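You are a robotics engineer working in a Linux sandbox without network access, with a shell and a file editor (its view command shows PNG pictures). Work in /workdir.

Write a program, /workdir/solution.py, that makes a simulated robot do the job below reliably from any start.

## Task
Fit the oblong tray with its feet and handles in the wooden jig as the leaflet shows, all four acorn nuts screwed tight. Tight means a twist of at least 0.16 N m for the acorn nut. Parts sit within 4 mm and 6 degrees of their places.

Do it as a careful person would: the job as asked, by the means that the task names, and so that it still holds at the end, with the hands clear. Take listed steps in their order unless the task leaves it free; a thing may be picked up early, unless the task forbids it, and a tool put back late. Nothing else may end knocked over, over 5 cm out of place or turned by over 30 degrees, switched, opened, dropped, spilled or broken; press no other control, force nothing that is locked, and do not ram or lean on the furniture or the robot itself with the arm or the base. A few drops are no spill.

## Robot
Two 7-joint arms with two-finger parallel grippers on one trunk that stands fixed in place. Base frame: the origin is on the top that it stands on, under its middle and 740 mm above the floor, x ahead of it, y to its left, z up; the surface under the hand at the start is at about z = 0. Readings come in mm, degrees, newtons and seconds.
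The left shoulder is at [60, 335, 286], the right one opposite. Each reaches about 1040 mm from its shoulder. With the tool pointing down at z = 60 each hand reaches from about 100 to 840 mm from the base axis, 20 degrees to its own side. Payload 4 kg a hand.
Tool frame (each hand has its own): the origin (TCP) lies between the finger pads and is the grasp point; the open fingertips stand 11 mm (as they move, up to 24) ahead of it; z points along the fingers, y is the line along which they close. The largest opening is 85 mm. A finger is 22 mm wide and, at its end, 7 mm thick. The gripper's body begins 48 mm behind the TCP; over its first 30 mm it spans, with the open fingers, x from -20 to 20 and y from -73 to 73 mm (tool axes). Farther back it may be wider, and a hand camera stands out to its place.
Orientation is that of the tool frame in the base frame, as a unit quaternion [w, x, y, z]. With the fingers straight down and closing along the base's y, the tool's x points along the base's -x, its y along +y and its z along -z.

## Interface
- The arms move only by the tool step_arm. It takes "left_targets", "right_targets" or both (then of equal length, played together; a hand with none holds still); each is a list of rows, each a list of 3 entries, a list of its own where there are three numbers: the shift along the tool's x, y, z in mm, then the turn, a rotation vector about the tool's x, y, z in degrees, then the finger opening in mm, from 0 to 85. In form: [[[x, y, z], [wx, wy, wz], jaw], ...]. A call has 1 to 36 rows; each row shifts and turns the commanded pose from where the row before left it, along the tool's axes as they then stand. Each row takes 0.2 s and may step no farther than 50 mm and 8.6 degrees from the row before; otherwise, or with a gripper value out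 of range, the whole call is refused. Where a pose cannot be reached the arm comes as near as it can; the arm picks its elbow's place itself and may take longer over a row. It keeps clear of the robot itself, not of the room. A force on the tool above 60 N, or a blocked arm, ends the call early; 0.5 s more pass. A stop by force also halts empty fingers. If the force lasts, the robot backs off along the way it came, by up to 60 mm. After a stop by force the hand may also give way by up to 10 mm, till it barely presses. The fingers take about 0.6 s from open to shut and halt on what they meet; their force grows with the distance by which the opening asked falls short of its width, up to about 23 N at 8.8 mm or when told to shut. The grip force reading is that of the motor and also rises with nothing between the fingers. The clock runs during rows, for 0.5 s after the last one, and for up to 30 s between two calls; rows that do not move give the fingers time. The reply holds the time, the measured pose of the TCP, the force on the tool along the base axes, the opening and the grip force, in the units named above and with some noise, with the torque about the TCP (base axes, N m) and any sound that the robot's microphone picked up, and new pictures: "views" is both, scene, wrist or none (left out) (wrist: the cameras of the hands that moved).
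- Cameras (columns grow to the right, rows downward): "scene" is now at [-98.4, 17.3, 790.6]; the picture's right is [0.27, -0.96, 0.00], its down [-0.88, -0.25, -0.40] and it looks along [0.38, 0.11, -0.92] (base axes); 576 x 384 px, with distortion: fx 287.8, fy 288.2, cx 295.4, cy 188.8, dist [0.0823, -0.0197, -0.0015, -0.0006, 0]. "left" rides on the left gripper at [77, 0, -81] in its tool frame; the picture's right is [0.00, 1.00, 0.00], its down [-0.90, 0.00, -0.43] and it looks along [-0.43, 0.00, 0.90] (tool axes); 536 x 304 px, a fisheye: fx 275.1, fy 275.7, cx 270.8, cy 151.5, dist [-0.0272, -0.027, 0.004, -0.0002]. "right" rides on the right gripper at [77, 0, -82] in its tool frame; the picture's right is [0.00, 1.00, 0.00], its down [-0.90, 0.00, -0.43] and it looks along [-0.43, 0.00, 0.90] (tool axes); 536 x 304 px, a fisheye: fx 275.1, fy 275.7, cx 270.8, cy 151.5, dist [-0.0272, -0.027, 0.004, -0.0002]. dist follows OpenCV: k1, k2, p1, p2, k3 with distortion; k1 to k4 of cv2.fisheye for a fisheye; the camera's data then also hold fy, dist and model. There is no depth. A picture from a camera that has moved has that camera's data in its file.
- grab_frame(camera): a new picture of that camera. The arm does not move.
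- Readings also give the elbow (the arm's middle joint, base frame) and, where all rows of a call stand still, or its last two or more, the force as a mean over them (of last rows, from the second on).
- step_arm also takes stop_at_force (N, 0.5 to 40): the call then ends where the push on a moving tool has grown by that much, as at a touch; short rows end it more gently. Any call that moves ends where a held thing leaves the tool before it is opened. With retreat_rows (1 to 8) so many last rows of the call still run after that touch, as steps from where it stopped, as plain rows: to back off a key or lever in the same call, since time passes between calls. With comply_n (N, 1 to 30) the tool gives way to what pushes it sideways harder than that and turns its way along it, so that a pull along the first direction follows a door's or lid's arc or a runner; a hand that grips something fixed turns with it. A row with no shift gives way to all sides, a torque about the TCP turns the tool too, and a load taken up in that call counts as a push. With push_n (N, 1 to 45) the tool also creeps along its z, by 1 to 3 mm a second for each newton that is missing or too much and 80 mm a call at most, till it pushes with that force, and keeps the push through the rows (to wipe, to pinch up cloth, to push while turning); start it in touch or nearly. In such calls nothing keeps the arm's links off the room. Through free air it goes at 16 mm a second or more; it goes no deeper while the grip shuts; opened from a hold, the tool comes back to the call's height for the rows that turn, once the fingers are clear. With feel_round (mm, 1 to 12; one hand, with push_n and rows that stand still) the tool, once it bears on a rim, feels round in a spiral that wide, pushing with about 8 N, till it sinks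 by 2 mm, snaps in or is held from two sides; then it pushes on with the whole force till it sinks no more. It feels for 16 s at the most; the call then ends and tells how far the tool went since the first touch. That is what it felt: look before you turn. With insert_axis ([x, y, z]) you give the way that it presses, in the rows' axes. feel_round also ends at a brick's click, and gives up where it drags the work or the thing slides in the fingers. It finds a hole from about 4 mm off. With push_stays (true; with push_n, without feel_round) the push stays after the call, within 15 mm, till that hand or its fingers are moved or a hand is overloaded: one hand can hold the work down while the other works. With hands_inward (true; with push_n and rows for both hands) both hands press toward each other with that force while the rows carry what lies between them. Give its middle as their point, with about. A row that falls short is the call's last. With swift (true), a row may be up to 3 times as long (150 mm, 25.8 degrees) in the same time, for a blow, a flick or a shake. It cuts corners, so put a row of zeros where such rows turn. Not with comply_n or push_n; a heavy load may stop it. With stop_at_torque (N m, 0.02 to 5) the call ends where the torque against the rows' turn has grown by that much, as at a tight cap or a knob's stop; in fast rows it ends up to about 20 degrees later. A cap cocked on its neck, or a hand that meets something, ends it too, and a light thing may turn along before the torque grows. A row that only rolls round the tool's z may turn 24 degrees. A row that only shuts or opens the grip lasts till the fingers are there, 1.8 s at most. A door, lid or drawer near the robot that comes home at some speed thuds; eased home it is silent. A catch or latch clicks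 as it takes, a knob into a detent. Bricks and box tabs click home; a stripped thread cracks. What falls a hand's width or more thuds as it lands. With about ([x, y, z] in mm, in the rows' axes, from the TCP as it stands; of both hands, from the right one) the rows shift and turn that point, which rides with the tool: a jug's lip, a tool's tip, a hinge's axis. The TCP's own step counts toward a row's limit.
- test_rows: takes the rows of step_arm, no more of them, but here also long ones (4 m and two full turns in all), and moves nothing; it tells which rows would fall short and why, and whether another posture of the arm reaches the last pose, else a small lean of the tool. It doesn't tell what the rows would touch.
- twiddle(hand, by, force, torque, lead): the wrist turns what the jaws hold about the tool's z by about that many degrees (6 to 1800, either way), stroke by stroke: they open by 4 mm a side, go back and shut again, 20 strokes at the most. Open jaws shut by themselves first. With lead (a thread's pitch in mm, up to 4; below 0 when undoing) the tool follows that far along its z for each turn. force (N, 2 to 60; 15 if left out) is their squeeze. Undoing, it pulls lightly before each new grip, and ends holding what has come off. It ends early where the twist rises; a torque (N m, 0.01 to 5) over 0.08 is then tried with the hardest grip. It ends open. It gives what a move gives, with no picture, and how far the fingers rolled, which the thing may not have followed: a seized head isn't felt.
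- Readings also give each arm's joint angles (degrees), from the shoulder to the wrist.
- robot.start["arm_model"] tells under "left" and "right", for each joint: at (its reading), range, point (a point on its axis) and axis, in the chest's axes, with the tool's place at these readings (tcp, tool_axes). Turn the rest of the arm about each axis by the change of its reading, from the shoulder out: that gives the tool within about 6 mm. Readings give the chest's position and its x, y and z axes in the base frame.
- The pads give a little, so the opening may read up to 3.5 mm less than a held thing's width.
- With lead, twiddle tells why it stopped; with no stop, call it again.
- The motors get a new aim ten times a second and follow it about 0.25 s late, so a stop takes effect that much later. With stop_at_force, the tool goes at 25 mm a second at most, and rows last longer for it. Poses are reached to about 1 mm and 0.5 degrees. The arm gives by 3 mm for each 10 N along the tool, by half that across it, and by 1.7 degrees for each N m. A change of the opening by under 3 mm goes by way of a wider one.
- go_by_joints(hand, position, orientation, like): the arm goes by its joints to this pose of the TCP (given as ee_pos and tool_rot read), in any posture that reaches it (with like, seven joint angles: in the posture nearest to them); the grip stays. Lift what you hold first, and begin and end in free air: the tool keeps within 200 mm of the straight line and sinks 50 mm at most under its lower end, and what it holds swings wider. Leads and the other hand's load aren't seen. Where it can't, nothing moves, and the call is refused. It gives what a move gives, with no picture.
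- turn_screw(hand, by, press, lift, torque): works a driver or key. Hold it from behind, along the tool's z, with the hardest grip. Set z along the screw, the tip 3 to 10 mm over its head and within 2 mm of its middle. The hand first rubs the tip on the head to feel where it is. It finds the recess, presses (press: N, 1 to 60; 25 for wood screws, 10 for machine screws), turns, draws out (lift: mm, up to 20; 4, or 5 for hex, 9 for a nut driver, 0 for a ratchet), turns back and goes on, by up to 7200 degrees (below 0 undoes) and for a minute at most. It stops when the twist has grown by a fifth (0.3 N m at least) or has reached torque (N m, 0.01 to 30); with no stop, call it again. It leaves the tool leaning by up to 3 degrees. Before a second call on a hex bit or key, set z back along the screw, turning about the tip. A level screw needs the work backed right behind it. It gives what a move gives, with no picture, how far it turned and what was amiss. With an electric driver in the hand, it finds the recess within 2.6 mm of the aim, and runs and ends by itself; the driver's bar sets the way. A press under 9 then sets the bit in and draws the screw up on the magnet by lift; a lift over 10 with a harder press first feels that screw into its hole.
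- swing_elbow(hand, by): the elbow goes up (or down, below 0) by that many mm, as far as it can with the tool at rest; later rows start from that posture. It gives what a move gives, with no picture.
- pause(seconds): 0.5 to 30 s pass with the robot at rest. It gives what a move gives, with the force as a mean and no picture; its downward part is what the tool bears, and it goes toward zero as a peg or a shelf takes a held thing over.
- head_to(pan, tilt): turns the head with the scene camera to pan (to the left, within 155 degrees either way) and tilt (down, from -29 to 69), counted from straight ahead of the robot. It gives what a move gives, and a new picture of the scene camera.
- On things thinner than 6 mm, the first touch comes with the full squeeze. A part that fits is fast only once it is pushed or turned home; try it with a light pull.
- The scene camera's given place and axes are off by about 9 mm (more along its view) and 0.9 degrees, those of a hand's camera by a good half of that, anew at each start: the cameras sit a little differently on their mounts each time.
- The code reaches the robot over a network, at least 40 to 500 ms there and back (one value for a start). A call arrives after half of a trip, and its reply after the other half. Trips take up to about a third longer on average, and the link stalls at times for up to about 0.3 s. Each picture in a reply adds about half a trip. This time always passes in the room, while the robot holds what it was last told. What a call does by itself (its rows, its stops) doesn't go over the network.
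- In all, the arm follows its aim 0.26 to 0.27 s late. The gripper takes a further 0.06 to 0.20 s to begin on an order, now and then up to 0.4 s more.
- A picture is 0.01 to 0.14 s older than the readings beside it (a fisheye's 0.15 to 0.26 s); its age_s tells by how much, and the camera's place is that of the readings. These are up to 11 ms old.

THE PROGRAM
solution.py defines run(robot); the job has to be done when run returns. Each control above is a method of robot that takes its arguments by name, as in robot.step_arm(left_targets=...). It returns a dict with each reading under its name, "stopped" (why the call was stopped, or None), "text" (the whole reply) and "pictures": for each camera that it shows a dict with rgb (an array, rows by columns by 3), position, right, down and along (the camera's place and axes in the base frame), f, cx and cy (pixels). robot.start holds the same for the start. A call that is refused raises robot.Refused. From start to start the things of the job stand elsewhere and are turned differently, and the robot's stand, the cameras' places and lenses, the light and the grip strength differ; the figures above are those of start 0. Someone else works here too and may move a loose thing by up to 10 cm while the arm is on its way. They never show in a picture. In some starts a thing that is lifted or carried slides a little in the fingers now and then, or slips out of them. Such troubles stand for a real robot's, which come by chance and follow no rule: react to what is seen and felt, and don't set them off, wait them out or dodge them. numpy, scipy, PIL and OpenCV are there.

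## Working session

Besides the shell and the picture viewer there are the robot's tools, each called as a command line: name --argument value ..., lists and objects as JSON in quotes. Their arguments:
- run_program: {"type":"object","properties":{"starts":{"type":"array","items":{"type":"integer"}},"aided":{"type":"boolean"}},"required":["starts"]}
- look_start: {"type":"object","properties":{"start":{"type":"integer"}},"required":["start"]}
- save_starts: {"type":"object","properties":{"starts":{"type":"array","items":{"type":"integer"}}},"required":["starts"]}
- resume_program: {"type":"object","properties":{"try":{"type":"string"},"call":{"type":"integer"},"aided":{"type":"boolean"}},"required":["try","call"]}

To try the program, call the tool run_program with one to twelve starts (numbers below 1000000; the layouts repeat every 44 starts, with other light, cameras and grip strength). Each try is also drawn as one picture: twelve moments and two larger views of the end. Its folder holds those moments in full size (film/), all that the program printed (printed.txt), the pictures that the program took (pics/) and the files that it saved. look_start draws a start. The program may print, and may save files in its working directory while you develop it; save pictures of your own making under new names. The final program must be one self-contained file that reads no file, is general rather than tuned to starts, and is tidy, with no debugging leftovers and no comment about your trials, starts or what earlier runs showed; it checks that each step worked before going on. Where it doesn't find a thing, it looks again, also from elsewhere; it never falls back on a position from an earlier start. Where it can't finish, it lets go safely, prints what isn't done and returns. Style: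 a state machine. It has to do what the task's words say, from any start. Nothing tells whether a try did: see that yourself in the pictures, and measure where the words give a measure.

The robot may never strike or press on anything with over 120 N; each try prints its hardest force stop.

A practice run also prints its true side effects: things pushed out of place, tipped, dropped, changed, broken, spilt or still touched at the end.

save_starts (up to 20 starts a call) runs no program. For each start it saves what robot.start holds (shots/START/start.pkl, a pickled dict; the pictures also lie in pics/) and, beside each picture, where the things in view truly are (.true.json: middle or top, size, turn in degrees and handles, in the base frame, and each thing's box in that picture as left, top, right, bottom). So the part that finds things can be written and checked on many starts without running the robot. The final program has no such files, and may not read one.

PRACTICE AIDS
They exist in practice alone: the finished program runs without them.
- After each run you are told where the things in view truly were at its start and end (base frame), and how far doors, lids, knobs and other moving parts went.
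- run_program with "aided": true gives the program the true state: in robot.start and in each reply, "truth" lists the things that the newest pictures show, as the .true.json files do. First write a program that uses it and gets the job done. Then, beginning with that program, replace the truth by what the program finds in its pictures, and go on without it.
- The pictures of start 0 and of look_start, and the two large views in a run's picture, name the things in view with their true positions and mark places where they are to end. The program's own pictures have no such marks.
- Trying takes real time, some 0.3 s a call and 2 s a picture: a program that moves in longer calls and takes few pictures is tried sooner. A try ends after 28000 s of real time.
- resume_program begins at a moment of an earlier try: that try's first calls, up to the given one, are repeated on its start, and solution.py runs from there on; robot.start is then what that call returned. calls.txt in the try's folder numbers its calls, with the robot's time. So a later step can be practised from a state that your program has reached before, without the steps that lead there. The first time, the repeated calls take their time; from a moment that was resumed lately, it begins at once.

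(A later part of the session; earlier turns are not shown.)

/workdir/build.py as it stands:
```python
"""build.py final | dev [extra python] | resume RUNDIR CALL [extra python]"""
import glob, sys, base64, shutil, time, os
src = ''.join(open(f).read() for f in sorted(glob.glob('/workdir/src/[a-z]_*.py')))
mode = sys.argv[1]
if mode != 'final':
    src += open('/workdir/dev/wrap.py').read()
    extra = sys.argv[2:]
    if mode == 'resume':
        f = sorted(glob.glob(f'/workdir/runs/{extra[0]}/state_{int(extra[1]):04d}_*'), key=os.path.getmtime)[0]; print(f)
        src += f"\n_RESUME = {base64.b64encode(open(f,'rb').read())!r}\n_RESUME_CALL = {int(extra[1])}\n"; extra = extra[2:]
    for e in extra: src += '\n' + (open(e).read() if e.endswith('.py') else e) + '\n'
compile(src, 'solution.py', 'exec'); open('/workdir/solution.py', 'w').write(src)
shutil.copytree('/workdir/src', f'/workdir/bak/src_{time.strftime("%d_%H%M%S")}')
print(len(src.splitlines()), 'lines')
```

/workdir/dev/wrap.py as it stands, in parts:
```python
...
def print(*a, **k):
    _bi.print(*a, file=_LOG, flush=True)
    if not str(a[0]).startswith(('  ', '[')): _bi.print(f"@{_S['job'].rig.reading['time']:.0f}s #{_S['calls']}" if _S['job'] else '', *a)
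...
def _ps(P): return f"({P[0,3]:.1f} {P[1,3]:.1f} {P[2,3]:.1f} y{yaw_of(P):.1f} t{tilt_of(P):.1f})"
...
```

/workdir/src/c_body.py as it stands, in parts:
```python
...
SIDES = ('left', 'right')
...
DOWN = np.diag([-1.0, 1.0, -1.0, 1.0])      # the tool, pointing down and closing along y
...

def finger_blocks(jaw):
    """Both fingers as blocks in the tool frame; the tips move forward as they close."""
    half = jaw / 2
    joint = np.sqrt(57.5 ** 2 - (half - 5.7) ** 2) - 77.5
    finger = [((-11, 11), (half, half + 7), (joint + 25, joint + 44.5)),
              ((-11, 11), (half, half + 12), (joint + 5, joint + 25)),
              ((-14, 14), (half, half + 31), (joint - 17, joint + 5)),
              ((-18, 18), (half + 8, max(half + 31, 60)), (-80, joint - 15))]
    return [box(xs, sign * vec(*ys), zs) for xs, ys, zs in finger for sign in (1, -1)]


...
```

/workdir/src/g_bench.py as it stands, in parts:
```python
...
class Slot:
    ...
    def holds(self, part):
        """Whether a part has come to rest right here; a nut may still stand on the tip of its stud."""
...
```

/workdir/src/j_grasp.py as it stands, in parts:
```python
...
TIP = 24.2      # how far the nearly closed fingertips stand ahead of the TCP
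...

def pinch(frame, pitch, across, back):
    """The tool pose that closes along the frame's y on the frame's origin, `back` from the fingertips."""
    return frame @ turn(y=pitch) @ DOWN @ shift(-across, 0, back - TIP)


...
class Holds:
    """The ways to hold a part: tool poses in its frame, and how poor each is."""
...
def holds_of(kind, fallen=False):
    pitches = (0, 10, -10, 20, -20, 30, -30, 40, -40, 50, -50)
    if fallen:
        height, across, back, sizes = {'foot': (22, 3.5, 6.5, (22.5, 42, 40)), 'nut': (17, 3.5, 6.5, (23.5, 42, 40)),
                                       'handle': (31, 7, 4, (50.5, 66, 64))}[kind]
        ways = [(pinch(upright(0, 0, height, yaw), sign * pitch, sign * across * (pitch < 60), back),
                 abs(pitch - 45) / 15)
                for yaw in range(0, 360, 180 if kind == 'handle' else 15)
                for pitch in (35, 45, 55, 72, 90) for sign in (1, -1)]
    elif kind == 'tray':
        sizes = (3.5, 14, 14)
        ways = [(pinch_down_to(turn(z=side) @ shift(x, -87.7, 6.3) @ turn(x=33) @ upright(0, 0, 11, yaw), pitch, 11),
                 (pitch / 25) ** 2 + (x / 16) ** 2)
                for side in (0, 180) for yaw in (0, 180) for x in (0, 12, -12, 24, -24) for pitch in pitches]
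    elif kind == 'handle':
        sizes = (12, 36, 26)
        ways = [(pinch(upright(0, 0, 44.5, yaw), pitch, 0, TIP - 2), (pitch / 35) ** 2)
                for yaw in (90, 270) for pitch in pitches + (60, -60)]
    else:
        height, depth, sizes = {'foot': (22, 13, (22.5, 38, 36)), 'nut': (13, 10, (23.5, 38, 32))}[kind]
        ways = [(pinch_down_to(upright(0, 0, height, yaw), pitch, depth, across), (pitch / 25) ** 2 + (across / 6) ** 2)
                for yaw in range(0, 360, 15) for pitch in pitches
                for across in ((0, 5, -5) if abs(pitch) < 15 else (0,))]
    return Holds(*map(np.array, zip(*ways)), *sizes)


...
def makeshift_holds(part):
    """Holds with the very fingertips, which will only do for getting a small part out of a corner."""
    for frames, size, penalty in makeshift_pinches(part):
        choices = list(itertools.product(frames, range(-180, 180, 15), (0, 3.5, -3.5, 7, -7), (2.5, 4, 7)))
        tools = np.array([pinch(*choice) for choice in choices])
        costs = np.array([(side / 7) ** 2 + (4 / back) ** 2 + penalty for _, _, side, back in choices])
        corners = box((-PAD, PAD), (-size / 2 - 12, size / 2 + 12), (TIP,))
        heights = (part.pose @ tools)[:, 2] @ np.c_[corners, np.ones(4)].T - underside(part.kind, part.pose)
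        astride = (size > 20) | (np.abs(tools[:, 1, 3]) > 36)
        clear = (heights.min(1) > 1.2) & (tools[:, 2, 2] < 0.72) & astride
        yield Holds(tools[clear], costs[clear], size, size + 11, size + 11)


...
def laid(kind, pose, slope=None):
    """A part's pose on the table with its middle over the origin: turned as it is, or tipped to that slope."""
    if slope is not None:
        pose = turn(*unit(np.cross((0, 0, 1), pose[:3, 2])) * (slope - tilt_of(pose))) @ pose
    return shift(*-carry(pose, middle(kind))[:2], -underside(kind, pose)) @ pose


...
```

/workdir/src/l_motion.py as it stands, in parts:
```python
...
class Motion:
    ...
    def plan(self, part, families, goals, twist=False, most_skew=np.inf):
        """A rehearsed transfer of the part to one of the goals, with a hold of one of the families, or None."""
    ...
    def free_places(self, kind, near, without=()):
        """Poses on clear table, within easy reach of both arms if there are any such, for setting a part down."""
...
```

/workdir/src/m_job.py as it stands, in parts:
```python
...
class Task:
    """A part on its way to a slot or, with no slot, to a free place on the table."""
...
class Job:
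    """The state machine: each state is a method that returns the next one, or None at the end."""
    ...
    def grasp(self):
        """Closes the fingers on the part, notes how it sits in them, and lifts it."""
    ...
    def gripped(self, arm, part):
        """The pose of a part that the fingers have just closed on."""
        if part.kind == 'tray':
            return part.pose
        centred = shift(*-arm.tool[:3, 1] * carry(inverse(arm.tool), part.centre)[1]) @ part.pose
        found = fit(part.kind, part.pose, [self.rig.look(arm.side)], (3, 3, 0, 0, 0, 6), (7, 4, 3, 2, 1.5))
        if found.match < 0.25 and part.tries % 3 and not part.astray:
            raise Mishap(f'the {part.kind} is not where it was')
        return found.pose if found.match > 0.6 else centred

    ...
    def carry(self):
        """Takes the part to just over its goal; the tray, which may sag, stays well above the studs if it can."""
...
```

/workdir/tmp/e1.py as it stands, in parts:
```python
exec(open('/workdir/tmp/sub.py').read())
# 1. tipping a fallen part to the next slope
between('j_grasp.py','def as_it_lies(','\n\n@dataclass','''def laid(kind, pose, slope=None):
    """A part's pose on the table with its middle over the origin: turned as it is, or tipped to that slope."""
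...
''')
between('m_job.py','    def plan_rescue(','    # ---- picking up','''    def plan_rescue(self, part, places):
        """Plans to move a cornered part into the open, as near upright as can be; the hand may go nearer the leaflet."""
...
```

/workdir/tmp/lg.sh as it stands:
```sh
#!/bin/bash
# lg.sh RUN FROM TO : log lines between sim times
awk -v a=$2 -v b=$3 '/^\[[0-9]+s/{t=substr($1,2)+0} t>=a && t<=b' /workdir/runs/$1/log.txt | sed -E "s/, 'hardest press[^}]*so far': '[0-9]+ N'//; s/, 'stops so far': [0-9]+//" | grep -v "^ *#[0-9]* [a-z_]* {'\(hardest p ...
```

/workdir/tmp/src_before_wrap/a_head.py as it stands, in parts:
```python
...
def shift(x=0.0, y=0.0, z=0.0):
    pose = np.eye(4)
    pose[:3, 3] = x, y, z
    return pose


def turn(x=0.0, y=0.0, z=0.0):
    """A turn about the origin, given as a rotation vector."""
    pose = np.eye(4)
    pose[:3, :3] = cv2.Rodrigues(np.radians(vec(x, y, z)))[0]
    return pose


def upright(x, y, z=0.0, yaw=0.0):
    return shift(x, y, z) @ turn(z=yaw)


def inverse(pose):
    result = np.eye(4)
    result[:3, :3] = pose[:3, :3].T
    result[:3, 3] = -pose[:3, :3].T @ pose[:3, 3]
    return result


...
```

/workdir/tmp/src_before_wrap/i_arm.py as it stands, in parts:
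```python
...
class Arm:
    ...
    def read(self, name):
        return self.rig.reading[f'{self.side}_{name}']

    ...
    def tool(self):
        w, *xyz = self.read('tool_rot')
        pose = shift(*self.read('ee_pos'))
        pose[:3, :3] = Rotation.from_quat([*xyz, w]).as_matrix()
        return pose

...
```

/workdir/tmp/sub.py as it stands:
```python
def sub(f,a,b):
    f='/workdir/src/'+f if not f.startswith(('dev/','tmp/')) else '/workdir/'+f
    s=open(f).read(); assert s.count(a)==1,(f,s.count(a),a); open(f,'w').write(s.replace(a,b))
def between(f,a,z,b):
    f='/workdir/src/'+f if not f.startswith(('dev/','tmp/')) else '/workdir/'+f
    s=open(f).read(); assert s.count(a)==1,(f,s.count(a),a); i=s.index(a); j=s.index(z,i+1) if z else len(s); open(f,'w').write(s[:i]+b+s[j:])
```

```bash
cd /workdir && python3 - <<'E'
exec(open('/workdir/tmp/sub.py').read())
sub('c_body.py','''def finger_blocks(jaw):
    """Both fingers as blocks in the tool frame; the tips move forward as they close."""
    half = jaw / 2
    joint = np.sqrt(57.5 ** 2 - (half - 5.7) ** 2) - 77.5
    finger = [((-11, 11), (half, half + 7), (joint + 25, joint + 44.5)),
              ((-11, 11), (half, half + 12), (joint + 5, joint + 25)),
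              ((-14, 14), (half, half + 31), (joint - 17, joint + 5)),
              ((-18, 18), (half + 8, max(half + 31, 60)), (-80, joint - 15))]
''','''def fingertip(jaw):
    """How far the fingertips stand ahead of the TCP; they move forward as they close."""
    return np.sqrt(57.5 ** 2 - (jaw / 2 - 5.7) ** 2) - 33


def finger_blocks(jaw):
    """Both fingers as blocks in the tool frame."""
    half, tip = jaw / 2, fingertip(jaw)
    finger = [((-11, 11), (half, half + 7), (tip - 19.5, tip)),
              ((-11, 11), (half, half + 12), (tip - 39.5, tip - 19.5)),
              ((-14, 14), (half, half + 31), (tip - 61.5, tip - 39.5)),
              ((-18, 18), (half + 8, max(half + 31, 60)), (-80, tip - 59.5))]
''')
sub('j_grasp.py','''def pinch(frame, pitch, across, back):
    """The tool pose that closes along the frame's y on the frame's origin, `back` from the fingertips."""
    return frame @ turn(y=pitch) @ DOWN @ shift(-across, 0, back - TIP)''','''def pinch(frame, pitch, across, back, tip=TIP):
    """The tool pose that closes along the frame's y on the frame's origin, `back` from the fingertips."""
    return frame @ turn(y=pitch) @ DOWN @ shift(-across, 0, back - tip)''')
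sub('j_grasp.py','''        ways = [(pinch(upright(0, 0, height, yaw), sign * pitch, sign * across * (pitch < 60), back),
''','''        tip = fingertip(sizes[0])
        ways = [(pinch(upright(0, 0, height, yaw), sign * pitch, sign * across * (pitch < 60), back, tip),
''')
sub('j_grasp.py',"tools = np.array([pinch(*choice) for choice in choices])","tools = np.array([pinch(*choice, fingertip(size)) for choice in choices])")
sub('j_grasp.py',"(-size / 2 - 12, size / 2 + 12), (TIP,))","(-size / 2 - 12, size / 2 + 12), (fingertip(size),))")
E
cat > dev/x_lying.py <<'E'
# practice harness: pick a lying handle up again and again
_L = dict(n=0, rng=np.random.default_rng(3))
_take1 = Job.take_on
def _take2(self, part, slot):
    if part.kind == 'handle' and part.fallen and _L['n'] < _CYCLES:
        part.tries = 0
        if _L['n'] == 0:
            _L['n'] += 1; return _take1(self, part, slot)
        for _ in range(4):
            k = _L['n'] % 3; _L['n'] += 1
            fam = [holds_of('handle', True), *makeshift_holds(part)][k]
            fam = Holds(fam.tools, fam.costs + 3 * _L['rng'].random(len(fam.costs)) ** 0.3, fam.width, fam.opening, fam.release)
            places = self.motion.free_places(part.kind, part.centre, [part]); self.bench.doubt = -8; self.motion.tried = []
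            t = self.motion.plan(part, [fam], places[_L['rng'].permutation(len(places))[:6]] @ laid(part.kind, part.pose))
            if t:
                pk = part.pose @ t.grasp; c = carry(inverse(t.grasp), (0, 0, 31) if k < 2 else (0, 50 * np.sign(t.grasp[1, 3]), 1.5))
                print(f"HARNESS family {k} {_ps(part.pose)} w{t.holds.width} skew {t.skew:.1f} z {pk[:3, 2].round(2)} across {c[0]:.1f} back {fingertip(fam.width) - c[2]:.1f}")
                self.task = Task(part, None, t, self.rig.arms[SIDES.index(t.side)]); return True
        self.bench.doubt = 0
    return _take1(self, part, slot)
Job.take_on = _take2
Job.inspect0 = Job.inspect
def _insp(self):
    self.upset = False; return self.choose
Job.inspect = _insp
def _STOP(job, name): return name == 'choose' and (_L['n'] >= _CYCLES or not any(p.kind == 'handle' for p in job.bench.loose))
E
python3 build.py resume 037_start96 387 "_CYCLES = 19" dev/x_lying.py
```

```text
/workdir/runs/037_start96/state_0387_choose.pkl
2637 lines
```

resume_program --try "037_start96" --call 387 --aided true

```text
start 96: the program ran to its end; ended at 1515 s after 556 calls; force stops 0; side effects: none; picture: runs/038_start96/film.png
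truly, at the start (base frame, mm): tray foot middle [301.0, 69.0, 24.0], turned 70.0 degrees; tray foot middle [213.0, 305.0, 24.0], turned 80.0 degrees; tray foot middle [403.0, 1.0, 24.0], turned -73.0 degrees; tray foot middle [425.0, 314.0, 24.0], turned 94.0 degrees; oblong tray middle [873.0, 14.0, 12.0], turned 69.0 degrees; tray handle middle [617.0, -133.0, 25.0], turned 127.0 degrees; tray handle middle [280.0, -147.0, 25.0], turned 78.0 degrees; acorn nut middle [268.0, 225.0, 15.0], turned 48.0 degrees; acorn nut middle [272.0, -57.0, 15.0], turned -9.0 degrees; acorn nut middle [559.0, 238.0, 15.0], turned 132.0 degrees; acorn nut middle [391.0, -132.0, 15.0], turned -51.0 degrees; leaflet middle [549.0, -299.0, 133.0], turned 178.0 degrees
truly, at the end (base frame, mm): tray foot middle [498.0, -32.0, 35.0], turned 2.0 degrees; tray foot middle [498.0, 72.0, 35.0], turned 90.0 degrees; oblong tray middle [601.0, 20.0, 55.0], turned 0.0 degrees; tray handle middle [703.0, 20.0, 71.0], turned 180.0 degrees; tray handle middle [209.0, 57.0, 8.0], turned -18.0 degrees; acorn nut middle [268.0, 225.0, 15.0], turned 48.0 degrees; acorn nut middle [272.0, -57.0, 15.0], turned -9.0 degrees; acorn nut middle [559.0, 238.0, 15.0], turned 132.0 degrees; acorn nut middle [391.0, -132.0, 15.0], turned -51.0 degrees
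@690s #417 HARNESS family 1 (259.5 -152.7 10.2 y34.8 t95.5) w50.5 skew 2.4 z [ 0.1  0.1 -1. ] across 7.0 back 4.0
@736s #446 HARNESS family 2 (262.9 -170.1 10.2 y-9.9 t95.5) w3 skew 2.5 z [ 0.1 -0.3 -1. ] across 0.0 back 4.0
@785s #476 HARNESS family 0 (400.6 214.4 10.2 y-100.0 t95.5) w50.5 skew 2.7 z [-0.1 -0.8 -0.6] across 7.0 back 4.0
@812s #493 HARNESS family 1 (460.1 245.5 10.2 y-105.3 t95.5) w50.5 skew 2.3 z [ 0.   0.2 -1. ] across -3.5 back 4.0
@858s #523 HARNESS family 2 (458.6 223.1 6.8 y-121.5 t91.0) w3 skew 2.9 z [-0.3  0.1 -1. ] across -3.5 back 4.0
@923s #559 HARNESS family 0 (336.2 54.4 6.9 y-71.5 t91.7) w50.5 skew 1.0 z [-0.2 -0.7 -0.7] across 7.0 back 4.0
@963s #587 HARNESS family 1 (331.4 31.7 10.2 y-105.2 t95.5) w50.5 skew 2.0 z [ 0.   0.2 -1. ] across 3.5 back 4.0
@1018s #622 HARNESS family 2 (330.1 33.1 10.2 y-105.4 t95.5) w3 skew 2.7 z [-0.  -0.1 -1. ] across 3.5 back 7.0
@1065s #653 HARNESS family 0 (336.5 55.7 8.8 y-107.8 t92.6) w50.5 skew 1.4 z [-0.2 -0.7 -0.7] across 7.0 back 4.0
@1114s #685 HARNESS family 1 (315.9 141.2 10.2 y-151.0 t95.5) w50.5 skew 3.3 z [-0.1 -0.1 -1. ] across 3.5 back 4.0
@1161s #713 HARNESS family 2 (376.0 223.5 10.2 y164.2 t95.5) w3 skew 2.7 z [-0.1  0.  -1. ] across 0.0 back 7.0
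@1204s #743 HARNESS family 0 (366.5 281.3 10.2 y164.3 t95.5) w50.5 skew 3.3 z [-0.6  0.2 -0.8] across 7.0 back 4.0
@1249s #773 HARNESS family 1 (324.7 174.6 10.2 y119.6 t95.5) w50.5 skew 2.3 z [ 0.1 -0.1 -1. ] across 0.0 back 4.0
@1263s #781 the fingers have missed the handle
@1288s #796 HARNESS family 2 (329.2 178.0 10.2 y118.4 t95.5) w3 skew 2.5 z [-0.1  0.1 -1. ] across 0.0 back 7.0
@1331s #826 HARNESS family 0 (270.5 121.3 10.2 y163.3 t95.5) w50.5 skew 3.4 z [-0.6  0.2 -0.8] across -7.0 back 4.0
@1379s #857 HARNESS family 1 (296.2 140.4 10.2 y116.5 t95.5) w50.5 skew 2.0 z [-0.   0.1 -1. ] across 3.5 back 4.0
@1428s #888 HARNESS family 2 (327.3 78.5 10.2 y117.6 t95.5) w3 skew 3.4 z [ 0.4  0.3 -0.9] across 3.5 back 4.0
@1480s #922 HARNESS family 0 (326.8 77.0 10.2 y116.6 t95.5) w50.5 skew 1.8 z [-0.3  0.7 -0.6] across 7.0 back 4.0
@1515s #943 not done: handle 2, nut 1, nut 2, nut 3, nut 4
@1515s #943 END 1515s calls 943 looks 89 cpu 51 mishaps 1
```

```bash
cd /workdir; bash tmp/lg.sh 038_start96 1225 1290 200; grep -E "HELD|lowered" runs/038_start96/log.txt | cut -c1-130
```

```text
[1234s #762 cpu36] choose
[1234s #762 cpu36] take_stock
[1234s #762 cpu36] study
      fit at_rest L61 handle (324.7 174.6 10.2 y119.6 t95.5) m0.71 s1.00 d[-0.1  0.   0.  -0.   0.   0.2] err[0.7 1.6 -0.1 y-0.4 T95 z-4]
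      examine L[61, 62] at [336. 152.   8.] -> handle (324.7 174.6 10.2 y119.6 t95.5) q0.79 err[0.7 1.6 -0.1 y-0.4 T95 z-4]
      spot L61 
      spot L62 nut q0.00 (485 117 46) err[-73.9 -121.1 45.5 y-0.0 T0 z0]
[1243s #770 cpu38] take_stock
      stock nut (559.3 238.1 0.0 y-0.7 t0.0) q0.71 sure
      stock nut (391.8 -130.9 0.0 y1.8 t0.0) q1.06 sure
      stock nut (273.5 -56.2 0.0 y-3.2 t0.0) q1.15 sure
      stock nut (269.6 226.8 0.0 y1.1 t0.0) q0.84 sure
      stock handle (324.7 174.6 10.2 y119.6 t95.5) q1.00 sure
      stock nut (485.1 116.9 46.0 y0.0 t0.0) q0.00 
[1243s #770 cpu38] choose
[1243s #770 cpu38] choose
HARNESS family 1 (324.7 174.6 10.2 y119.6 t95.5) w50.5 skew 2.3 z [ 0.1 -0.1 -1. ] across 0.0 back 4.0
[1249s #773 cpu38] approach
      fit relocate L63 handle (324.3 174.7 9.6 y114.8 t97.0) m0.83 s1.00 d[-0.4  0.1 -0.6  1.6  0.2  0.2] err[0.3 1.8 -1.3 y-5.2 T95 z-4]
      relocate L63 handle was err[0.7 1.6 -0.1 y-0.4 T95 z-4] -> (324.7 174.6 10.2 y119.6 t95.5) err[0.7 1.6 -0.1 y-0.4 T95 z-4]
[1255s #777 cpu38] grasp
the fingers have missed the handle
[1263s #781 cpu38] recover
[1267s #783 cpu38] choose
[1267s #783 cpu38] take_stock
[1267s #783 cpu38] study
      fit at_rest L64 handle (329.2 178.0 10.2 y118.4 t95.5) m0.80 s1.00 d[ 0.4 -0.1  0.  -0.  -0.  -0.6] err[0.7 1.7 -0.1 y0.4 T95 z-4]
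      examine L[64, 65] at [337. 154.   8.] -> handle (329.2 178.0 10.2 y118.4 t95.5) q0.83 err[0.7 1.7 -0.1 y0.4 T95 z-4]
      spot L64 nut q0.00 (431 46 46) err[40.4 177.8 45.5 y-0.0 T0 z0] | nut q0.00 (441 102 46) err[-118.4 -135.7 45.5 y-0.0 T0 z0]
      spot L65 nut q0.00 (458 135 46) err[-100.7 -102.5 45.5 y-0.0 T0 z0]
[1282s #793 cpu40] take_stock
      stock nut (559.3 238.1 0.0 y-0.7 t0.0) q0.71 sure
      stock nut (391.8 -130.9 0.0 y1.8 t0.0) q1.06 sure
      stock nut (273.5 -56.2 0.0 y-3.2 t0.0) q1.15 sure
      stock nut (269.6 226.8 0.0 y1.1 t0.0) q0.84 sure
      stock handle (329.2 178.0 10.2 y118.4 t95.5) q1.00 sure
      stock nut (431.4 45.8 46.0 y0.0 t0.0) q0.00 
      stock nut (440.6 102.3 46.0 y0.0 t0.0) q0.00 
      stock nut (458.3 135.5 46.0 y0.0 t0.0) q0.00 
[1282s #793 cpu40] choose
[1282s #793 cpu40] choose
HARNESS family 2 (329.2 178.0 10.2 y118.4 t95.5) w3 skew 2.5 z [-0.1  0.1 -1. ] across 0.0 back 7.0
[1288s #796 cpu40] approach
      fit relocate L66 handle (328.6 177.7 6.4 y127.0 t91.8) m0.78 s0.92 d[-0.5 -0.2 -3.8 -3.3 -1.5  0.3] err[0.3 1.4 -2.4 y9.0 T95 z-4]
      relocate L66 handle was err[0.7 1.7 -0.1 y0.4 T95 z-4] -> (329.2 178.0 10.2 y118.4 t95.5) err[0.7 1.7 -0.1 y0.4 T95 z-4]
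      HELD handle  err[1.7 0.1 0.9 y-6.2 T88 z21] w 51.3 51.3
      lowered: off goal [-0.2  0.3 -0.2  0.1  0.  -0. ] F[-0.7, -0.5, 2.0] w51.3 touch
      HELD handle  err[1.8 -1.4 0.3 y-0.2 T95 z21] w 51.2 51.2
      lowered: off goal [-0.6  0.7  0.  -0.  -0.1  0.1] F[0.3, -0.6, -0.6] w51.2 touch
      HELD handle  err[-3.7 -22.1 5.1 y31.7 T96 z11] w 3.9 3.9
      lowered: off goal [-0.2 -0.3  8.1 -0.  -0.2  0.1] F[-0.6, 0.8, -0.5] w3.9 touch
      HELD handle  err[-0.1 0.9 -0.8 y-0.3 T95 z22] w 51.3 51.3
      lowered: off goal [ 0.2 -0.1 -0.1  0.  -0.  -0. ] F[0.0, 0.0, 1.0] w51.3 touch
      HELD handle  err[-4.9 -22.6 -2.2 y-15.9 T91 z27] w 4.0 4.0
      lowered: off goal [ 0.4 -1.1 -3.2  0.1 -0.   0.2] F[-0.2, -0.2, -0.5] w4.0 touch
      HELD handle  err[0.6 0.9 -2.1 y33.6 T95 z25] w 50.8 50.8
      lowered: off goal [ 0.8 -0.4 -4.1 -0.  -0.  -0. ] F[0.1, -0.4, 0.6] w50.8 touch
      HELD handle  err[0.8 0.0 -0.4 y-0.7 T94 z21] w 51.2 51.2
      lowered: off goal [ 0.3 -0.5 -0.2 -0.   0.   0.2] F[0.7, -0.4, 0.3] w51.2 touch
      HELD handle  err[-5.4 -22.6 2.1 y-0.5 T95 z19] w 4.0 4.0
      lowered: off goal [ 0.3  0.2  1.9  0.2 -0.3  0.1] F[-0.4, 0.3, 0.6] w4.0 touch
      HELD handle  err[-0.3 -0.6 -0.7 y-2.6 T95 z23] w 50.8 50.8
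      lowered: off goal [ 0.5  0.3 -1.2 -0.1  0.3 -0.2] F[0.5, -0.3, 0.1] w50.8 touch
      HELD handle  err[0.9 0.4 -0.2 y0.2 T95 z22] w 50.9 50.9
      lowered: off goal [-0.1 -0.4 -0.2 -0.  -0.3  0. ] F[0.2, 0.2, 0.1] w50.9 touch
      HELD handle  err[-21.7 6.8 1.9 y-1.9 T95 z17] w 3.9 3.9
      lowered: off goal [-0.4  0.8  2.   0.2 -0.4 -0. ] F[-0.6, -0.6, 0.2] w3.9 touch
      HELD handle  err[-0.3 0.3 0.1 y0.3 T95 z20] w 50.9 50.9
      lowered: off goal [ 0.1  0.1 -0.1 -0.1  0.1 -0. ] F[0.4, 0.4, 1.0] w50.9 touch
      HELD handle  err[-21.4 7.1 2.0 y-1.6 T95 z17] w 4.2 4.2
      lowered: off goal [-0.   0.5  2.2  0.4 -0.2  0.1] F[0.5, 0.0, 0.1] w4.2 touch
      HELD handle  err[-1.5 2.6 4.5 y5.9 T76 z12] w 49.4 51.0
      lowered: off goal [ 0.5  0.3  2.6  0.  -0.3 -0.3] F[0.4, -0.6, -0.1] w49.0 touch
      HELD handle  err[-0.0 0.7 0.2 y0.2 T95 z21] w 51.1 51.1
      lowered: off goal [ 1.6  0.5 -0.1 -0.   0.  -0.2] F[0.0, 0.3, 0.1] w51.1 touch
      HELD handle  err[-1.2 1.4 0.5 y-0.6 T96 z20] w 4.1 4.1
      lowered: off goal [ 0.6 -0.3  0.3 -0.3 -0.  -0.4] F[0.0, 0.0, -0.5] w4.1 touch
      HELD handle  err[-0.3 0.2 -0.5 y-0.2 T94 z21] w 50.8 50.8
      lowered: off goal [ 0.2  1.1 -0.1 -0.   0.1 -0.1] F[-0.5, 0.4, 0.5] w50.8 touch
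```

```bash
cd /workdir && python3 - <<'E'
exec(open('/workdir/tmp/sub.py').read())
sub('m_job.py',"""        centred = shift(*-arm.tool[:3, 1] * carry(inverse(arm.tool), part.centre)[1]) @ part.pose
""","""        aside = (inverse(arm.tool) @ part.pose @ self.task.transfer.grasp)[1, 3]
        centred = shift(*-aside * arm.tool[:3, 1]) @ part.pose
""")
E
rm -f runs/01*/look_* runs/02*/state_* ; df -h /workdir | tail -1; python3 build.py dev dev/x_slip2.py "PATIENCE = 2900"
```

```text
/dev/vda        252G  7.6G   74G  10% /
2625 lines
```

run_program --starts '[102,103,104,105,106,107,108,109,110,111]' --aided true

```text
start 102: the program ran to its end; ended at 1360 s after 631 calls; force stops 0; side effects: none; picture: runs/039_start102/film.png
truly, at the start (base frame, mm): tray foot middle [232.0, 94.0, 24.0], turned -33.0 degrees; tray foot middle [146.0, -237.0, 24.0], turned 17.0 degrees; tray foot middle [443.0, -3.0, 24.0], turned 109.0 degrees; tray foot middle [377.0, -207.0, 24.0], turned -28.0 degrees; oblong tray middle [397.0, 376.0, 12.0], turned -104.0 degrees; tray handle middle [557.0, -359.0, 25.0], turned 87.0 degrees; tray handle middle [287.0, -338.0, 25.0], turned 59.0 degrees; acorn nut middle [229.0, -435.0, 15.0], turned -25.0 degrees; acorn nut middle [177.0, -55.0, 15.0], turned 168.0 degrees; acorn nut middle [385.0, -502.0, 15.0], turned -61.0 degrees; acorn nut middle [416.0, -159.0, 15.0], turned 166.0 degrees; leaflet middle [613.0, -63.0, 133.0], turned -81.0 degrees
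truly, at the end (base frame, mm): tray foot middle [382.0, -102.0, 35.0], turned -2.0 degrees; oblong tray middle [330.0, 0.0, 55.0], turned -90.0 degrees; tray handle middle [331.0, -101.0, 71.0], turned 90.0 degrees; tray handle middle [330.0, 102.0, 71.0], turned 90.0 degrees; acorn nut middle [278.0, -102.0, 64.0], turned 72.0 degrees; acorn nut middle [382.0, 102.0, 64.0], turned -63.0 degrees; acorn nut middle [382.0, -102.0, 64.0], turned -57.0 degrees; acorn nut middle [278.0, 102.0, 64.0], turned -28.0 degrees
@546s #340 HARNESS drop handle at (355.7 -80.2 115.5 y89.7 t0.2) row 14/16 width 0.0
@546s #340 the handle has slipped out of the fingers
@1360s #631 the tray is fitted and its four nuts are tight
@1360s #631 END 1360s calls 631 looks 88 cpu 48 mishaps 1

start 103: the program ran to its end; ended at 1807 s after 965 calls; force stops 0; side effects: none; picture: runs/039_start103/film.png
truly, at the start (base frame, mm): tray foot middle [102.0, -129.0, 24.0], turned -150.0 degrees; tray foot middle [433.0, 161.0, 24.0], turned 109.0 degrees; tray foot middle [377.0, 128.0, 24.0], turned -172.0 degrees; oblong tray middle [787.0, 11.0, 12.0], turned 113.0 degrees; tray handle middle [411.0, -150.0, 25.0], turned -119.0 degrees; tray handle middle [24.0, -133.0, 25.0], turned 8.0 degrees; acorn nut middle [159.0, 236.0, 15.0], turned -103.0 degrees; acorn nut middle [325.0, 129.0, 15.0], turned -56.0 degrees; acorn nut middle [157.0, -164.0, 15.0], turned -79.0 degrees; acorn nut middle [210.0, -122.0, 15.0], turned -78.0 degrees; leaflet middle [475.0, -360.0, 133.0], turned 179.0 degrees
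truly, at the end (base frame, mm): tray foot middle [348.0, -82.0, 35.0], turned -92.0 degrees; oblong tray middle [451.0, -31.0, 55.0], turned 0.0 degrees; tray handle middle [553.0, -30.0, 71.0], turned -180.0 degrees; tray handle middle [349.0, -30.0, 71.0], turned 0.0 degrees; acorn nut middle [348.0, -82.0, 64.0], turned 119.0 degrees; acorn nut middle [552.0, 22.0, 64.0], turned 13.0 degrees; acorn nut middle [348.0, 22.0, 64.0], turned -98.0 degrees; acorn nut middle [552.0, -82.0, 64.0], turned -55.0 degrees
@403s #265 the foot has slipped out of the fingers
@491s #330 HARNESS drop foot at (561.3 59.9 70.6 y89.4 t0.1) row 5/7 width 0.0
@491s #330 the foot has slipped out of the fingers
@704s #481 HARNESS drop foot at (320.3 -93.6 69.6 y82.6 t0.2) row 9/11 width 0.0
@704s #481 the foot has slipped out of the fingers
@1568s #853 the nut has slipped out of the fingers
@1807s #965 the tray is fitted and its four nuts are tight
@1807s #965 END 1807s calls 965 looks 148 cpu 90 mishaps 4

start 104: the program ran to its end; ended at 1810 s after 721 calls; force stops 0; side effects: none; picture: runs/039_start104/film.png
truly, at the start (base frame, mm): tray foot middle [292.0, -65.0, 24.0], turned 122.0 degrees; tray foot middle [277.0, 208.0, 24.0], turned -50.0 degrees; tray foot middle [363.0, -147.0, 24.0], turned -78.0 degrees; tray foot middle [108.0, -200.0, 24.0], turned -167.0 degrees; oblong tray middle [346.0, 424.0, 12.0], turned 81.0 degrees; tray handle middle [499.0, -133.0, 25.0], turned -177.0 degrees; tray handle middle [349.0, -401.0, 25.0], turned -155.0 degrees; acorn nut middle [354.0, -275.0, 15.0], turned -79.0 degrees; acorn nut middle [112.0, -53.0, 15.0], turned -38.0 degrees; acorn nut middle [407.0, -177.0, 15.0], turned -16.0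 degrees; acorn nut middle [600.0, -209.0, 15.0], turned -162.0 degrees; leaflet middle [613.0, 184.0, 133.0], turned -96.0 degrees
truly, at the end (base frame, mm): tray foot middle [328.0, -2.0, 35.0], turned -90.0 degrees; tray foot middle [432.0, -2.0, 35.0], turned -92.0 degrees; oblong tray middle [380.0, 100.0, 55.0], turned -89.0 degrees; tray handle middle [380.0, 202.0, 71.0], turned -89.0 degrees; tray handle middle [380.0, -2.0, 71.0], turned 90.0 degrees; acorn nut middle [328.0, -2.0, 64.0], turned -72.0 degrees; acorn nut middle [328.0, 202.0, 64.0], turned 23.0 degrees; acorn nut middle [432.0, 202.0, 64.0], turned -14.0 degrees; acorn nut middle [432.0, -2.0, 64.0], turned 176.0 degrees
@273s #150 HARNESS drop foot at (386.1 92.3 67.3 y68.3 t0.2) row 7/11 width 0.0
@273s #150 the foot has slipped out of the fingers
@394s #221 HARNESS drop foot at (431.5 201.1 68.7 y90.0 t0.3) row 13/14 width 0.1
@394s #221 the foot has slipped out of the fingers
@1810s #721 the tray is fitted and its four nuts are tight
@1810s #721 END 1810s calls 721 looks 90 cpu 47 mishaps 2

start 105: the program ran to its end; ended at 1609 s after 791 calls; force stops 0; side effects: none; picture: runs/039_start105/film.png
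truly, at the start (base frame, mm): tray foot middle [204.0, -415.0, 24.0], turned -14.0 degrees; tray foot middle [151.0, -312.0, 24.0], turned -65.0 degrees; tray foot middle [332.0, -493.0, 24.0], turned -96.0 degrees; tray foot middle [291.0, -298.0, 24.0], turned -76.0 degrees; oblong tray middle [288.0, 229.0, 12.0], turned -168.0 degrees; tray handle middle [312.0, -578.0, 25.0], turned 106.0 degrees; tray handle middle [380.0, -183.0, 25.0], turned -44.0 degrees; acorn nut middle [341.0, -297.0, 15.0], turned -90.0 degrees; acorn nut middle [196.0, -261.0, 15.0], turned 78.0 degrees; acorn nut middle [186.0, -535.0, 15.0], turned 76.0 degrees; acorn nut middle [319.0, -400.0, 15.0], turned 25.0 degrees; leaflet middle [584.0, -12.0, 133.0], turned -86.0 degrees
truly, at the end (base frame, mm): tray foot middle [228.0, -152.0, 35.0], turned -90.0 degrees; tray foot middle [332.0, -152.0, 35.0], turned -91.0 degrees; oblong tray middle [279.0, -49.0, 55.0], turned 90.0 degrees; tray handle middle [281.0, -151.0, 71.0], turned 90.0 degrees; tray handle middle [280.0, 52.0, 71.0], turned -90.0 degrees; acorn nut middle [332.0, 52.0, 64.0], turned -80.0 degrees; acorn nut middle [228.0, 52.0, 64.0], turned -92.0 degrees; acorn nut middle [332.0, -152.0, 64.0], turned 118.0 degrees; acorn nut middle [228.0, -152.0, 64.0], turned 62.0 degrees
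@389s #236 HARNESS drop foot at (327.1 9.4 68.9 y2.6 t0.2) row 11/13 width 0.2
@389s #236 the foot has slipped out of the fingers
@831s #525 HARNESS drop nut at (238.7 -26.0 115.0 y-0.6 t0.2) row 9/12 width 0.1
@831s #525 the nut has slipped out of the fingers
@1609s #791 the tray is fitted and its four nuts are tight
@1609s #791 END 1609s calls 791 looks 116 cpu 71 mishaps 2

start 106: the program ran to its end; ended at 1594 s after 758 calls; force stops 0; side effects: none; picture: runs/039_start106/film.png
truly, at the start (base frame, mm): tray foot middle [269.0, -284.0, 24.0], turned 149.0 degrees; tray foot middle [426.0, -104.0, 24.0], turned -160.0 degrees; tray foot middle [422.0, 29.0, 24.0], turned -175.0 degrees; tray foot middle [483.0, -267.0, 24.0], turned 0.0 degrees; oblong tray middle [359.0, 434.0, 12.0], turned -1.0 degrees; tray handle middle [415.0, -178.0, 25.0], turned 124.0 degrees; tray handle middle [211.0, -74.0, 25.0], turned -163.0 degrees; acorn nut middle [205.0, -229.0, 15.0], turned 28.0 degrees; acorn nut middle [343.0, -273.0, 15.0], turned -88.0 degrees; acorn nut middle [205.0, 146.0, 15.0], turned 18.0 degrees; acorn nut middle [47.0, -164.0, 15.0], turned -178.0 degrees; leaflet middle [632.0, 33.0, 133.0], turned -89.0 degrees
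truly, at the end (base frame, mm): tray foot middle [382.0, 48.0, 35.0], turned 90.0 degrees; oblong tray middle [330.0, 151.0, 55.0], turned -90.0 degrees; tray handle middle [330.0, 49.0, 71.0], turned 90.0 degrees; tray handle middle [331.0, 252.0, 71.0], turned -90.0 degrees; acorn nut middle [382.0, 252.0, 64.0], turned 36.0 degrees; acorn nut middle [382.0, 48.0, 64.0], turned -110.0 degrees; acorn nut middle [278.0, 252.0, 64.0], turned 84.0 degrees; acorn nut middle [278.0, 48.0, 64.0], turned -167.0 degrees
@190s #112 the fingers have met something beside the foot
@238s #141 HARNESS drop foot at (280.1 254.2 66.2 y90.1 t0.2) row 12/13 width 0.1
@238s #141 the foot has slipped out of the fingers
@391s #233 HARNESS drop foot at (397.8 215.5 71.6 y90.5 t0.5) row 7/9 width 0.0
@391s #233 the foot has slipped out of the fingers
@1594s #758 the tray is fitted and its four nuts are tight
@1594s #758 END 1594s calls 758 looks 102 cpu 54 mishaps 3

start 107: the program ran to its end; ended at 1702 s after 738 calls; force stops 0; side effects: none; picture: runs/039_start107/film.png
truly, at the start (base frame, mm): tray foot middle [495.0, -25.0, 24.0], turned -146.0 degrees; tray foot middle [497.0, -96.0, 24.0], turned 64.0 degrees; tray foot middle [460.0, -337.0, 24.0], turned 47.0 degrees; tray foot middle [412.0, -119.0, 24.0], turned 59.0 degrees; oblong tray middle [305.0, 351.0, 12.0], turned 9.0 degrees; tray handle middle [521.0, 70.0, 25.0], turned 172.0 degrees; tray handle middle [196.0, -289.0, 25.0], turned 6.0 degrees; acorn nut middle [395.0, -263.0, 15.0], turned 149.0 degrees; acorn nut middle [360.0, -150.0, 15.0], turned 171.0 degrees; acorn nut middle [236.0, 31.0, 15.0], turned 76.0 degrees; acorn nut middle [496.0, -161.0, 15.0], turned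 18.0 degrees; leaflet middle [692.0, 109.0, 133.0], turned -91.0 degrees
truly, at the end (base frame, mm): tray foot middle [328.0, 152.0, 35.0], turned -90.0 degrees; tray foot middle [432.0, -52.0, 35.0], turned 90.0 degrees; tray foot middle [328.0, -52.0, 35.0], turned 90.0 degrees; oblong tray middle [380.0, 49.0, 55.0], turned -90.0 degrees; tray handle middle [380.0, 152.0, 71.0], turned -90.0 degrees; tray handle middle [380.0, -52.0, 71.0], turned -90.0 degrees; acorn nut middle [432.0, -52.0, 64.0], turned 126.0 degrees; acorn nut middle [432.0, 152.0, 64.0], turned -142.0 degrees; acorn nut middle [328.0, 152.0, 64.0], turned 70.0 degrees; acorn nut middle [328.0, -52.0, 64.0], turned 26.0 degrees
@667s #357 the fingers have met something beside the handle
@716s #388 HARNESS drop handle at (358.6 -81.7 117.0 y-82.8 t0.2) row 15/17 width 0.0
@716s #388 the handle has slipped out of the fingers
@1144s #568 the nut 2 does not go in
@1702s #738 the tray is fitted and its four nuts are tight
@1702s #738 END 1702s calls 738 looks 104 cpu 62 mishaps 3

start 108: the program ran to its end; ended at 1785 s after 859 calls; force stops 0; side effects: none; picture: runs/039_start108/film.png
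truly, at the start (base frame, mm): tray foot middle [596.0, 145.0, 24.0], turned -105.0 degrees; tray foot middle [179.0, -17.0, 24.0], turned 74.0 degrees; tray foot middle [264.0, 18.0, 24.0], turned 93.0 degrees; tray foot middle [118.0, -226.0, 24.0], turned -147.0 degrees; oblong tray middle [914.0, -70.0, 12.0], turned -178.0 degrees; tray handle middle [487.0, 155.0, 25.0], turned 82.0 degrees; tray handle middle [453.0, -153.0, 25.0], turned 124.0 degrees; acorn nut middle [386.0, 68.0, 15.0], turned 4.0 degrees; acorn nut middle [190.0, -131.0, 15.0], turned -9.0 degrees; acorn nut middle [290.0, 163.0, 15.0], turned -166.0 degrees; acorn nut middle [318.0, 93.0, 15.0], turned -154.0 degrees; leaflet middle [480.0, -347.0, 133.0], turned 179.0 degrees
truly, at the end (base frame, mm): tray foot middle [652.0, 22.0, 35.0], turned -91.0 degrees; oblong tray middle [550.0, -30.0, 55.0], turned 180.0 degrees; tray handle middle [652.0, -30.0, 71.0], turned 180.0 degrees; tray handle middle [448.0, -30.0, 71.0], turned 180.0 degrees; acorn nut middle [652.0, -82.0, 64.0], turned -139.0 degrees; acorn nut middle [652.0, 22.0, 64.0], turned 86.0 degrees; acorn nut middle [448.0, 22.0, 64.0], turned -165.0 degrees; acorn nut middle [448.0, -82.0, 64.0], turned -151.0 degrees
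@222s #135 HARNESS drop foot at (483.2 47.6 69.7 y-74.8 t0.1) row 10/13 width 0.1
@222s #135 the foot has slipped out of the fingers
@310s #198 the foot has slipped out of the fingers
@378s #244 the foot has slipped out of the fingers
@864s #526 HARNESS drop handle at (450.6 -31.9 115.4 y-0.1 t0.1) row 8/9 width 0.0
@864s #526 the handle has slipped out of the fingers
@1785s #859 the tray is fitted and its four nuts are tight
@1785s #859 END 1785s calls 859 looks 128 cpu 74 mishaps 4

start 109: the program ran to its end; ended at 2323 s after 1122 calls; force stops 0; side effects: none; picture: runs/039_start109/film.png
truly, at the start (base frame, mm): tray foot middle [239.0, 61.0, 24.0], turned 48.0 degrees; tray foot middle [569.0, 169.0, 24.0], turned 33.0 degrees; tray foot middle [211.0, -145.0, 24.0], turned -73.0 degrees; tray foot middle [291.0, -133.0, 24.0], turned -158.0 degrees; oblong tray middle [938.0, 37.0, 12.0], turned 3.0 degrees; tray handle middle [440.0, -140.0, 25.0], turned -73.0 degrees; tray handle middle [351.0, 12.0, 25.0], turned -84.0 degrees; acorn nut middle [367.0, -68.0, 15.0], turned 39.0 degrees; acorn nut middle [464.0, 174.0, 15.0], turned 89.0 degrees; acorn nut middle [111.0, 116.0, 15.0], turned 115.0 degrees; acorn nut middle [296.0, 242.0, 15.0], turned 115.0 degrees; leaflet middle [598.0, -291.0, 133.0], turned -179.0 degrees
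truly, at the end (base frame, mm): tray foot middle [448.0, 22.0, 35.0], turned -2.0 degrees; tray foot middle [652.0, 22.0, 35.0], turned -2.0 degrees; oblong tray middle [550.0, -29.0, 55.0], turned 0.0 degrees; tray handle middle [448.0, -30.0, 71.0], turned 0.0 degrees; tray handle middle [652.0, -29.0, 71.0], turned -180.0 degrees; acorn nut middle [448.0, -82.0, 64.0], turned -8.0 degrees; acorn nut middle [448.0, 22.0, 64.0], turned 65.0 degrees; acorn nut middle [652.0, 22.0, 64.0], turned 116.0 degrees; acorn nut middle [652.0, -82.0, 64.0], turned 27.0 degrees
@504s #339 HARNESS drop tray at (591.4 -30.6 119.7 y0.1 t0.2) row 23/26 width 0.0
@504s #339 the tray has slipped out of the fingers
@545s #363 the tray is not where it was
@655s #427 HARNESS drop tray at (587.0 1.3 119.4 y7.3 t0.4) row 17/20 width 0.0
@655s #427 the tray has slipped out of the fingers
@884s #561 the handle 1 does not go in
@1024s #655 the handle 1 has not stayed in its place
@1163s #741 the handle 1 does not go in
@1274s #807 the handle 1 does not go in
@2323s #1122 the tray is fitted and its four nuts are tight
@2323s #1122 END 2323s calls 1122 looks 147 cpu 75 mishaps 7

start 110: the program ran to its end; ended at 1418 s after 627 calls; force stops 0; side effects: none; picture: runs/039_start110/film.png
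truly, at the start (base frame, mm): tray foot middle [424.0, -52.0, 24.0], turned 153.0 degrees; tray foot middle [382.0, 140.0, 24.0], turned 27.0 degrees; tray foot middle [235.0, -315.0, 24.0], turned 105.0 degrees; tray foot middle [172.0, -321.0, 24.0], turned -96.0 degrees; oblong tray middle [292.0, 363.0, 12.0], turned -63.0 degrees; tray handle middle [430.0, -386.0, 25.0], turned 83.0 degrees; tray handle middle [181.0, -401.0, 25.0], turned 69.0 degrees; acorn nut middle [92.0, -84.0, 15.0], turned -105.0 degrees; acorn nut middle [132.0, 54.0, 15.0], turned 177.0 degrees; acorn nut middle [330.0, -204.0, 15.0], turned -87.0 degrees; acorn nut middle [354.0, -300.0, 15.0], turned 4.0 degrees; leaflet middle [589.0, 38.0, 133.0], turned -85.0 degrees
truly, at the end (base frame, mm): tray foot middle [332.0, -52.0, 35.0], turned -91.0 degrees; oblong tray middle [280.0, 51.0, 55.0], turned -90.0 degrees; tray handle middle [281.0, 152.0, 71.0], turned 90.0 degrees; tray handle middle [280.0, -52.0, 71.0], turned 90.0 degrees; acorn nut middle [228.0, -52.0, 64.0], turned -69.0 degrees; acorn nut middle [228.0, 152.0, 64.0], turned 175.0 degrees; acorn nut middle [332.0, 152.0, 64.0], turned -50.0 degrees; acorn nut middle [332.0, -52.0, 64.0], turned -49.0 degrees
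@267s #152 HARNESS drop foot at (405.5 24.4 70.8 y73.2 t0.2) row 4/9 width 0.1
@267s #152 the foot has slipped out of the fingers
@415s #241 HARNESS drop foot at (292.4 -162.7 68.7 y-2.3 t0.2) row 7/11 width 0.2
@415s #241 the foot has slipped out of the fingers
@860s #451 the fingers have missed the nut
@1418s #627 the tray is fitted and its four nuts are tight
@1418s #627 END 1418s calls 627 looks 85 cpu 48 mishaps 3

start 111: the program ran to its end; ended at 1368 s after 681 calls; force stops 0; side effects: none; picture: runs/039_start111/film.png
truly, at the start (base frame, mm): tray foot middle [351.0, 114.0, 24.0], turned -120.0 degrees; tray foot middle [591.0, -133.0, 24.0], turned -86.0 degrees; tray foot middle [432.0, 128.0, 24.0], turned -170.0 degrees; tray foot middle [301.0, 97.0, 24.0], turned -167.0 degrees; oblong tray middle [877.0, 19.0, 12.0], turned -121.0 degrees; tray handle middle [226.0, -226.0, 25.0], turned 72.0 degrees; tray handle middle [207.0, 53.0, 25.0], turned -7.0 degrees; acorn nut middle [256.0, -46.0, 15.0], turned -24.0 degrees; acorn nut middle [630.0, 74.0, 15.0], turned -47.0 degrees; acorn nut middle [340.0, -239.0, 15.0], turned 68.0 degrees; acorn nut middle [382.0, -91.0, 15.0], turned 44.0 degrees; leaflet middle [641.0, -353.0, 133.0], turned -180.0 degrees
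truly, at the end (base frame, mm): tray foot middle [448.0, -82.0, 35.0], turned 178.0 degrees; oblong tray middle [550.0, -31.0, 55.0], turned -180.0 degrees; tray handle middle [448.0, -30.0, 71.0], turned -180.0 degrees; tray handle middle [653.0, -29.0, 71.0], turned -180.0 degrees; acorn nut middle [448.0, 22.0, 64.0], turned -18.0 degrees; acorn nut middle [652.0, 22.0, 64.0], turned -35.0 degrees; acorn nut middle [448.0, -82.0, 64.0], turned -14.0 degrees; acorn nut middle [652.0, -82.0, 64.0], turned 170.0 degrees
@775s #456 HARNESS drop nut at (302.0 -134.4 113.9 y1.0 t0.1) row 3/13 width 0.0
@775s #456 the nut has slipped out of the fingers
@816s #487 HARNESS drop nut at (583.9 -118.9 113.7 y97.5 t0.3) row 16/20 width 0.0
@816s #487 the nut has slipped out of the fingers
@1368s #681 the tray is fitted and its four nuts are tight
@1368s #681 END 1368s calls 681 looks 99 cpu 61 mishaps 2
```

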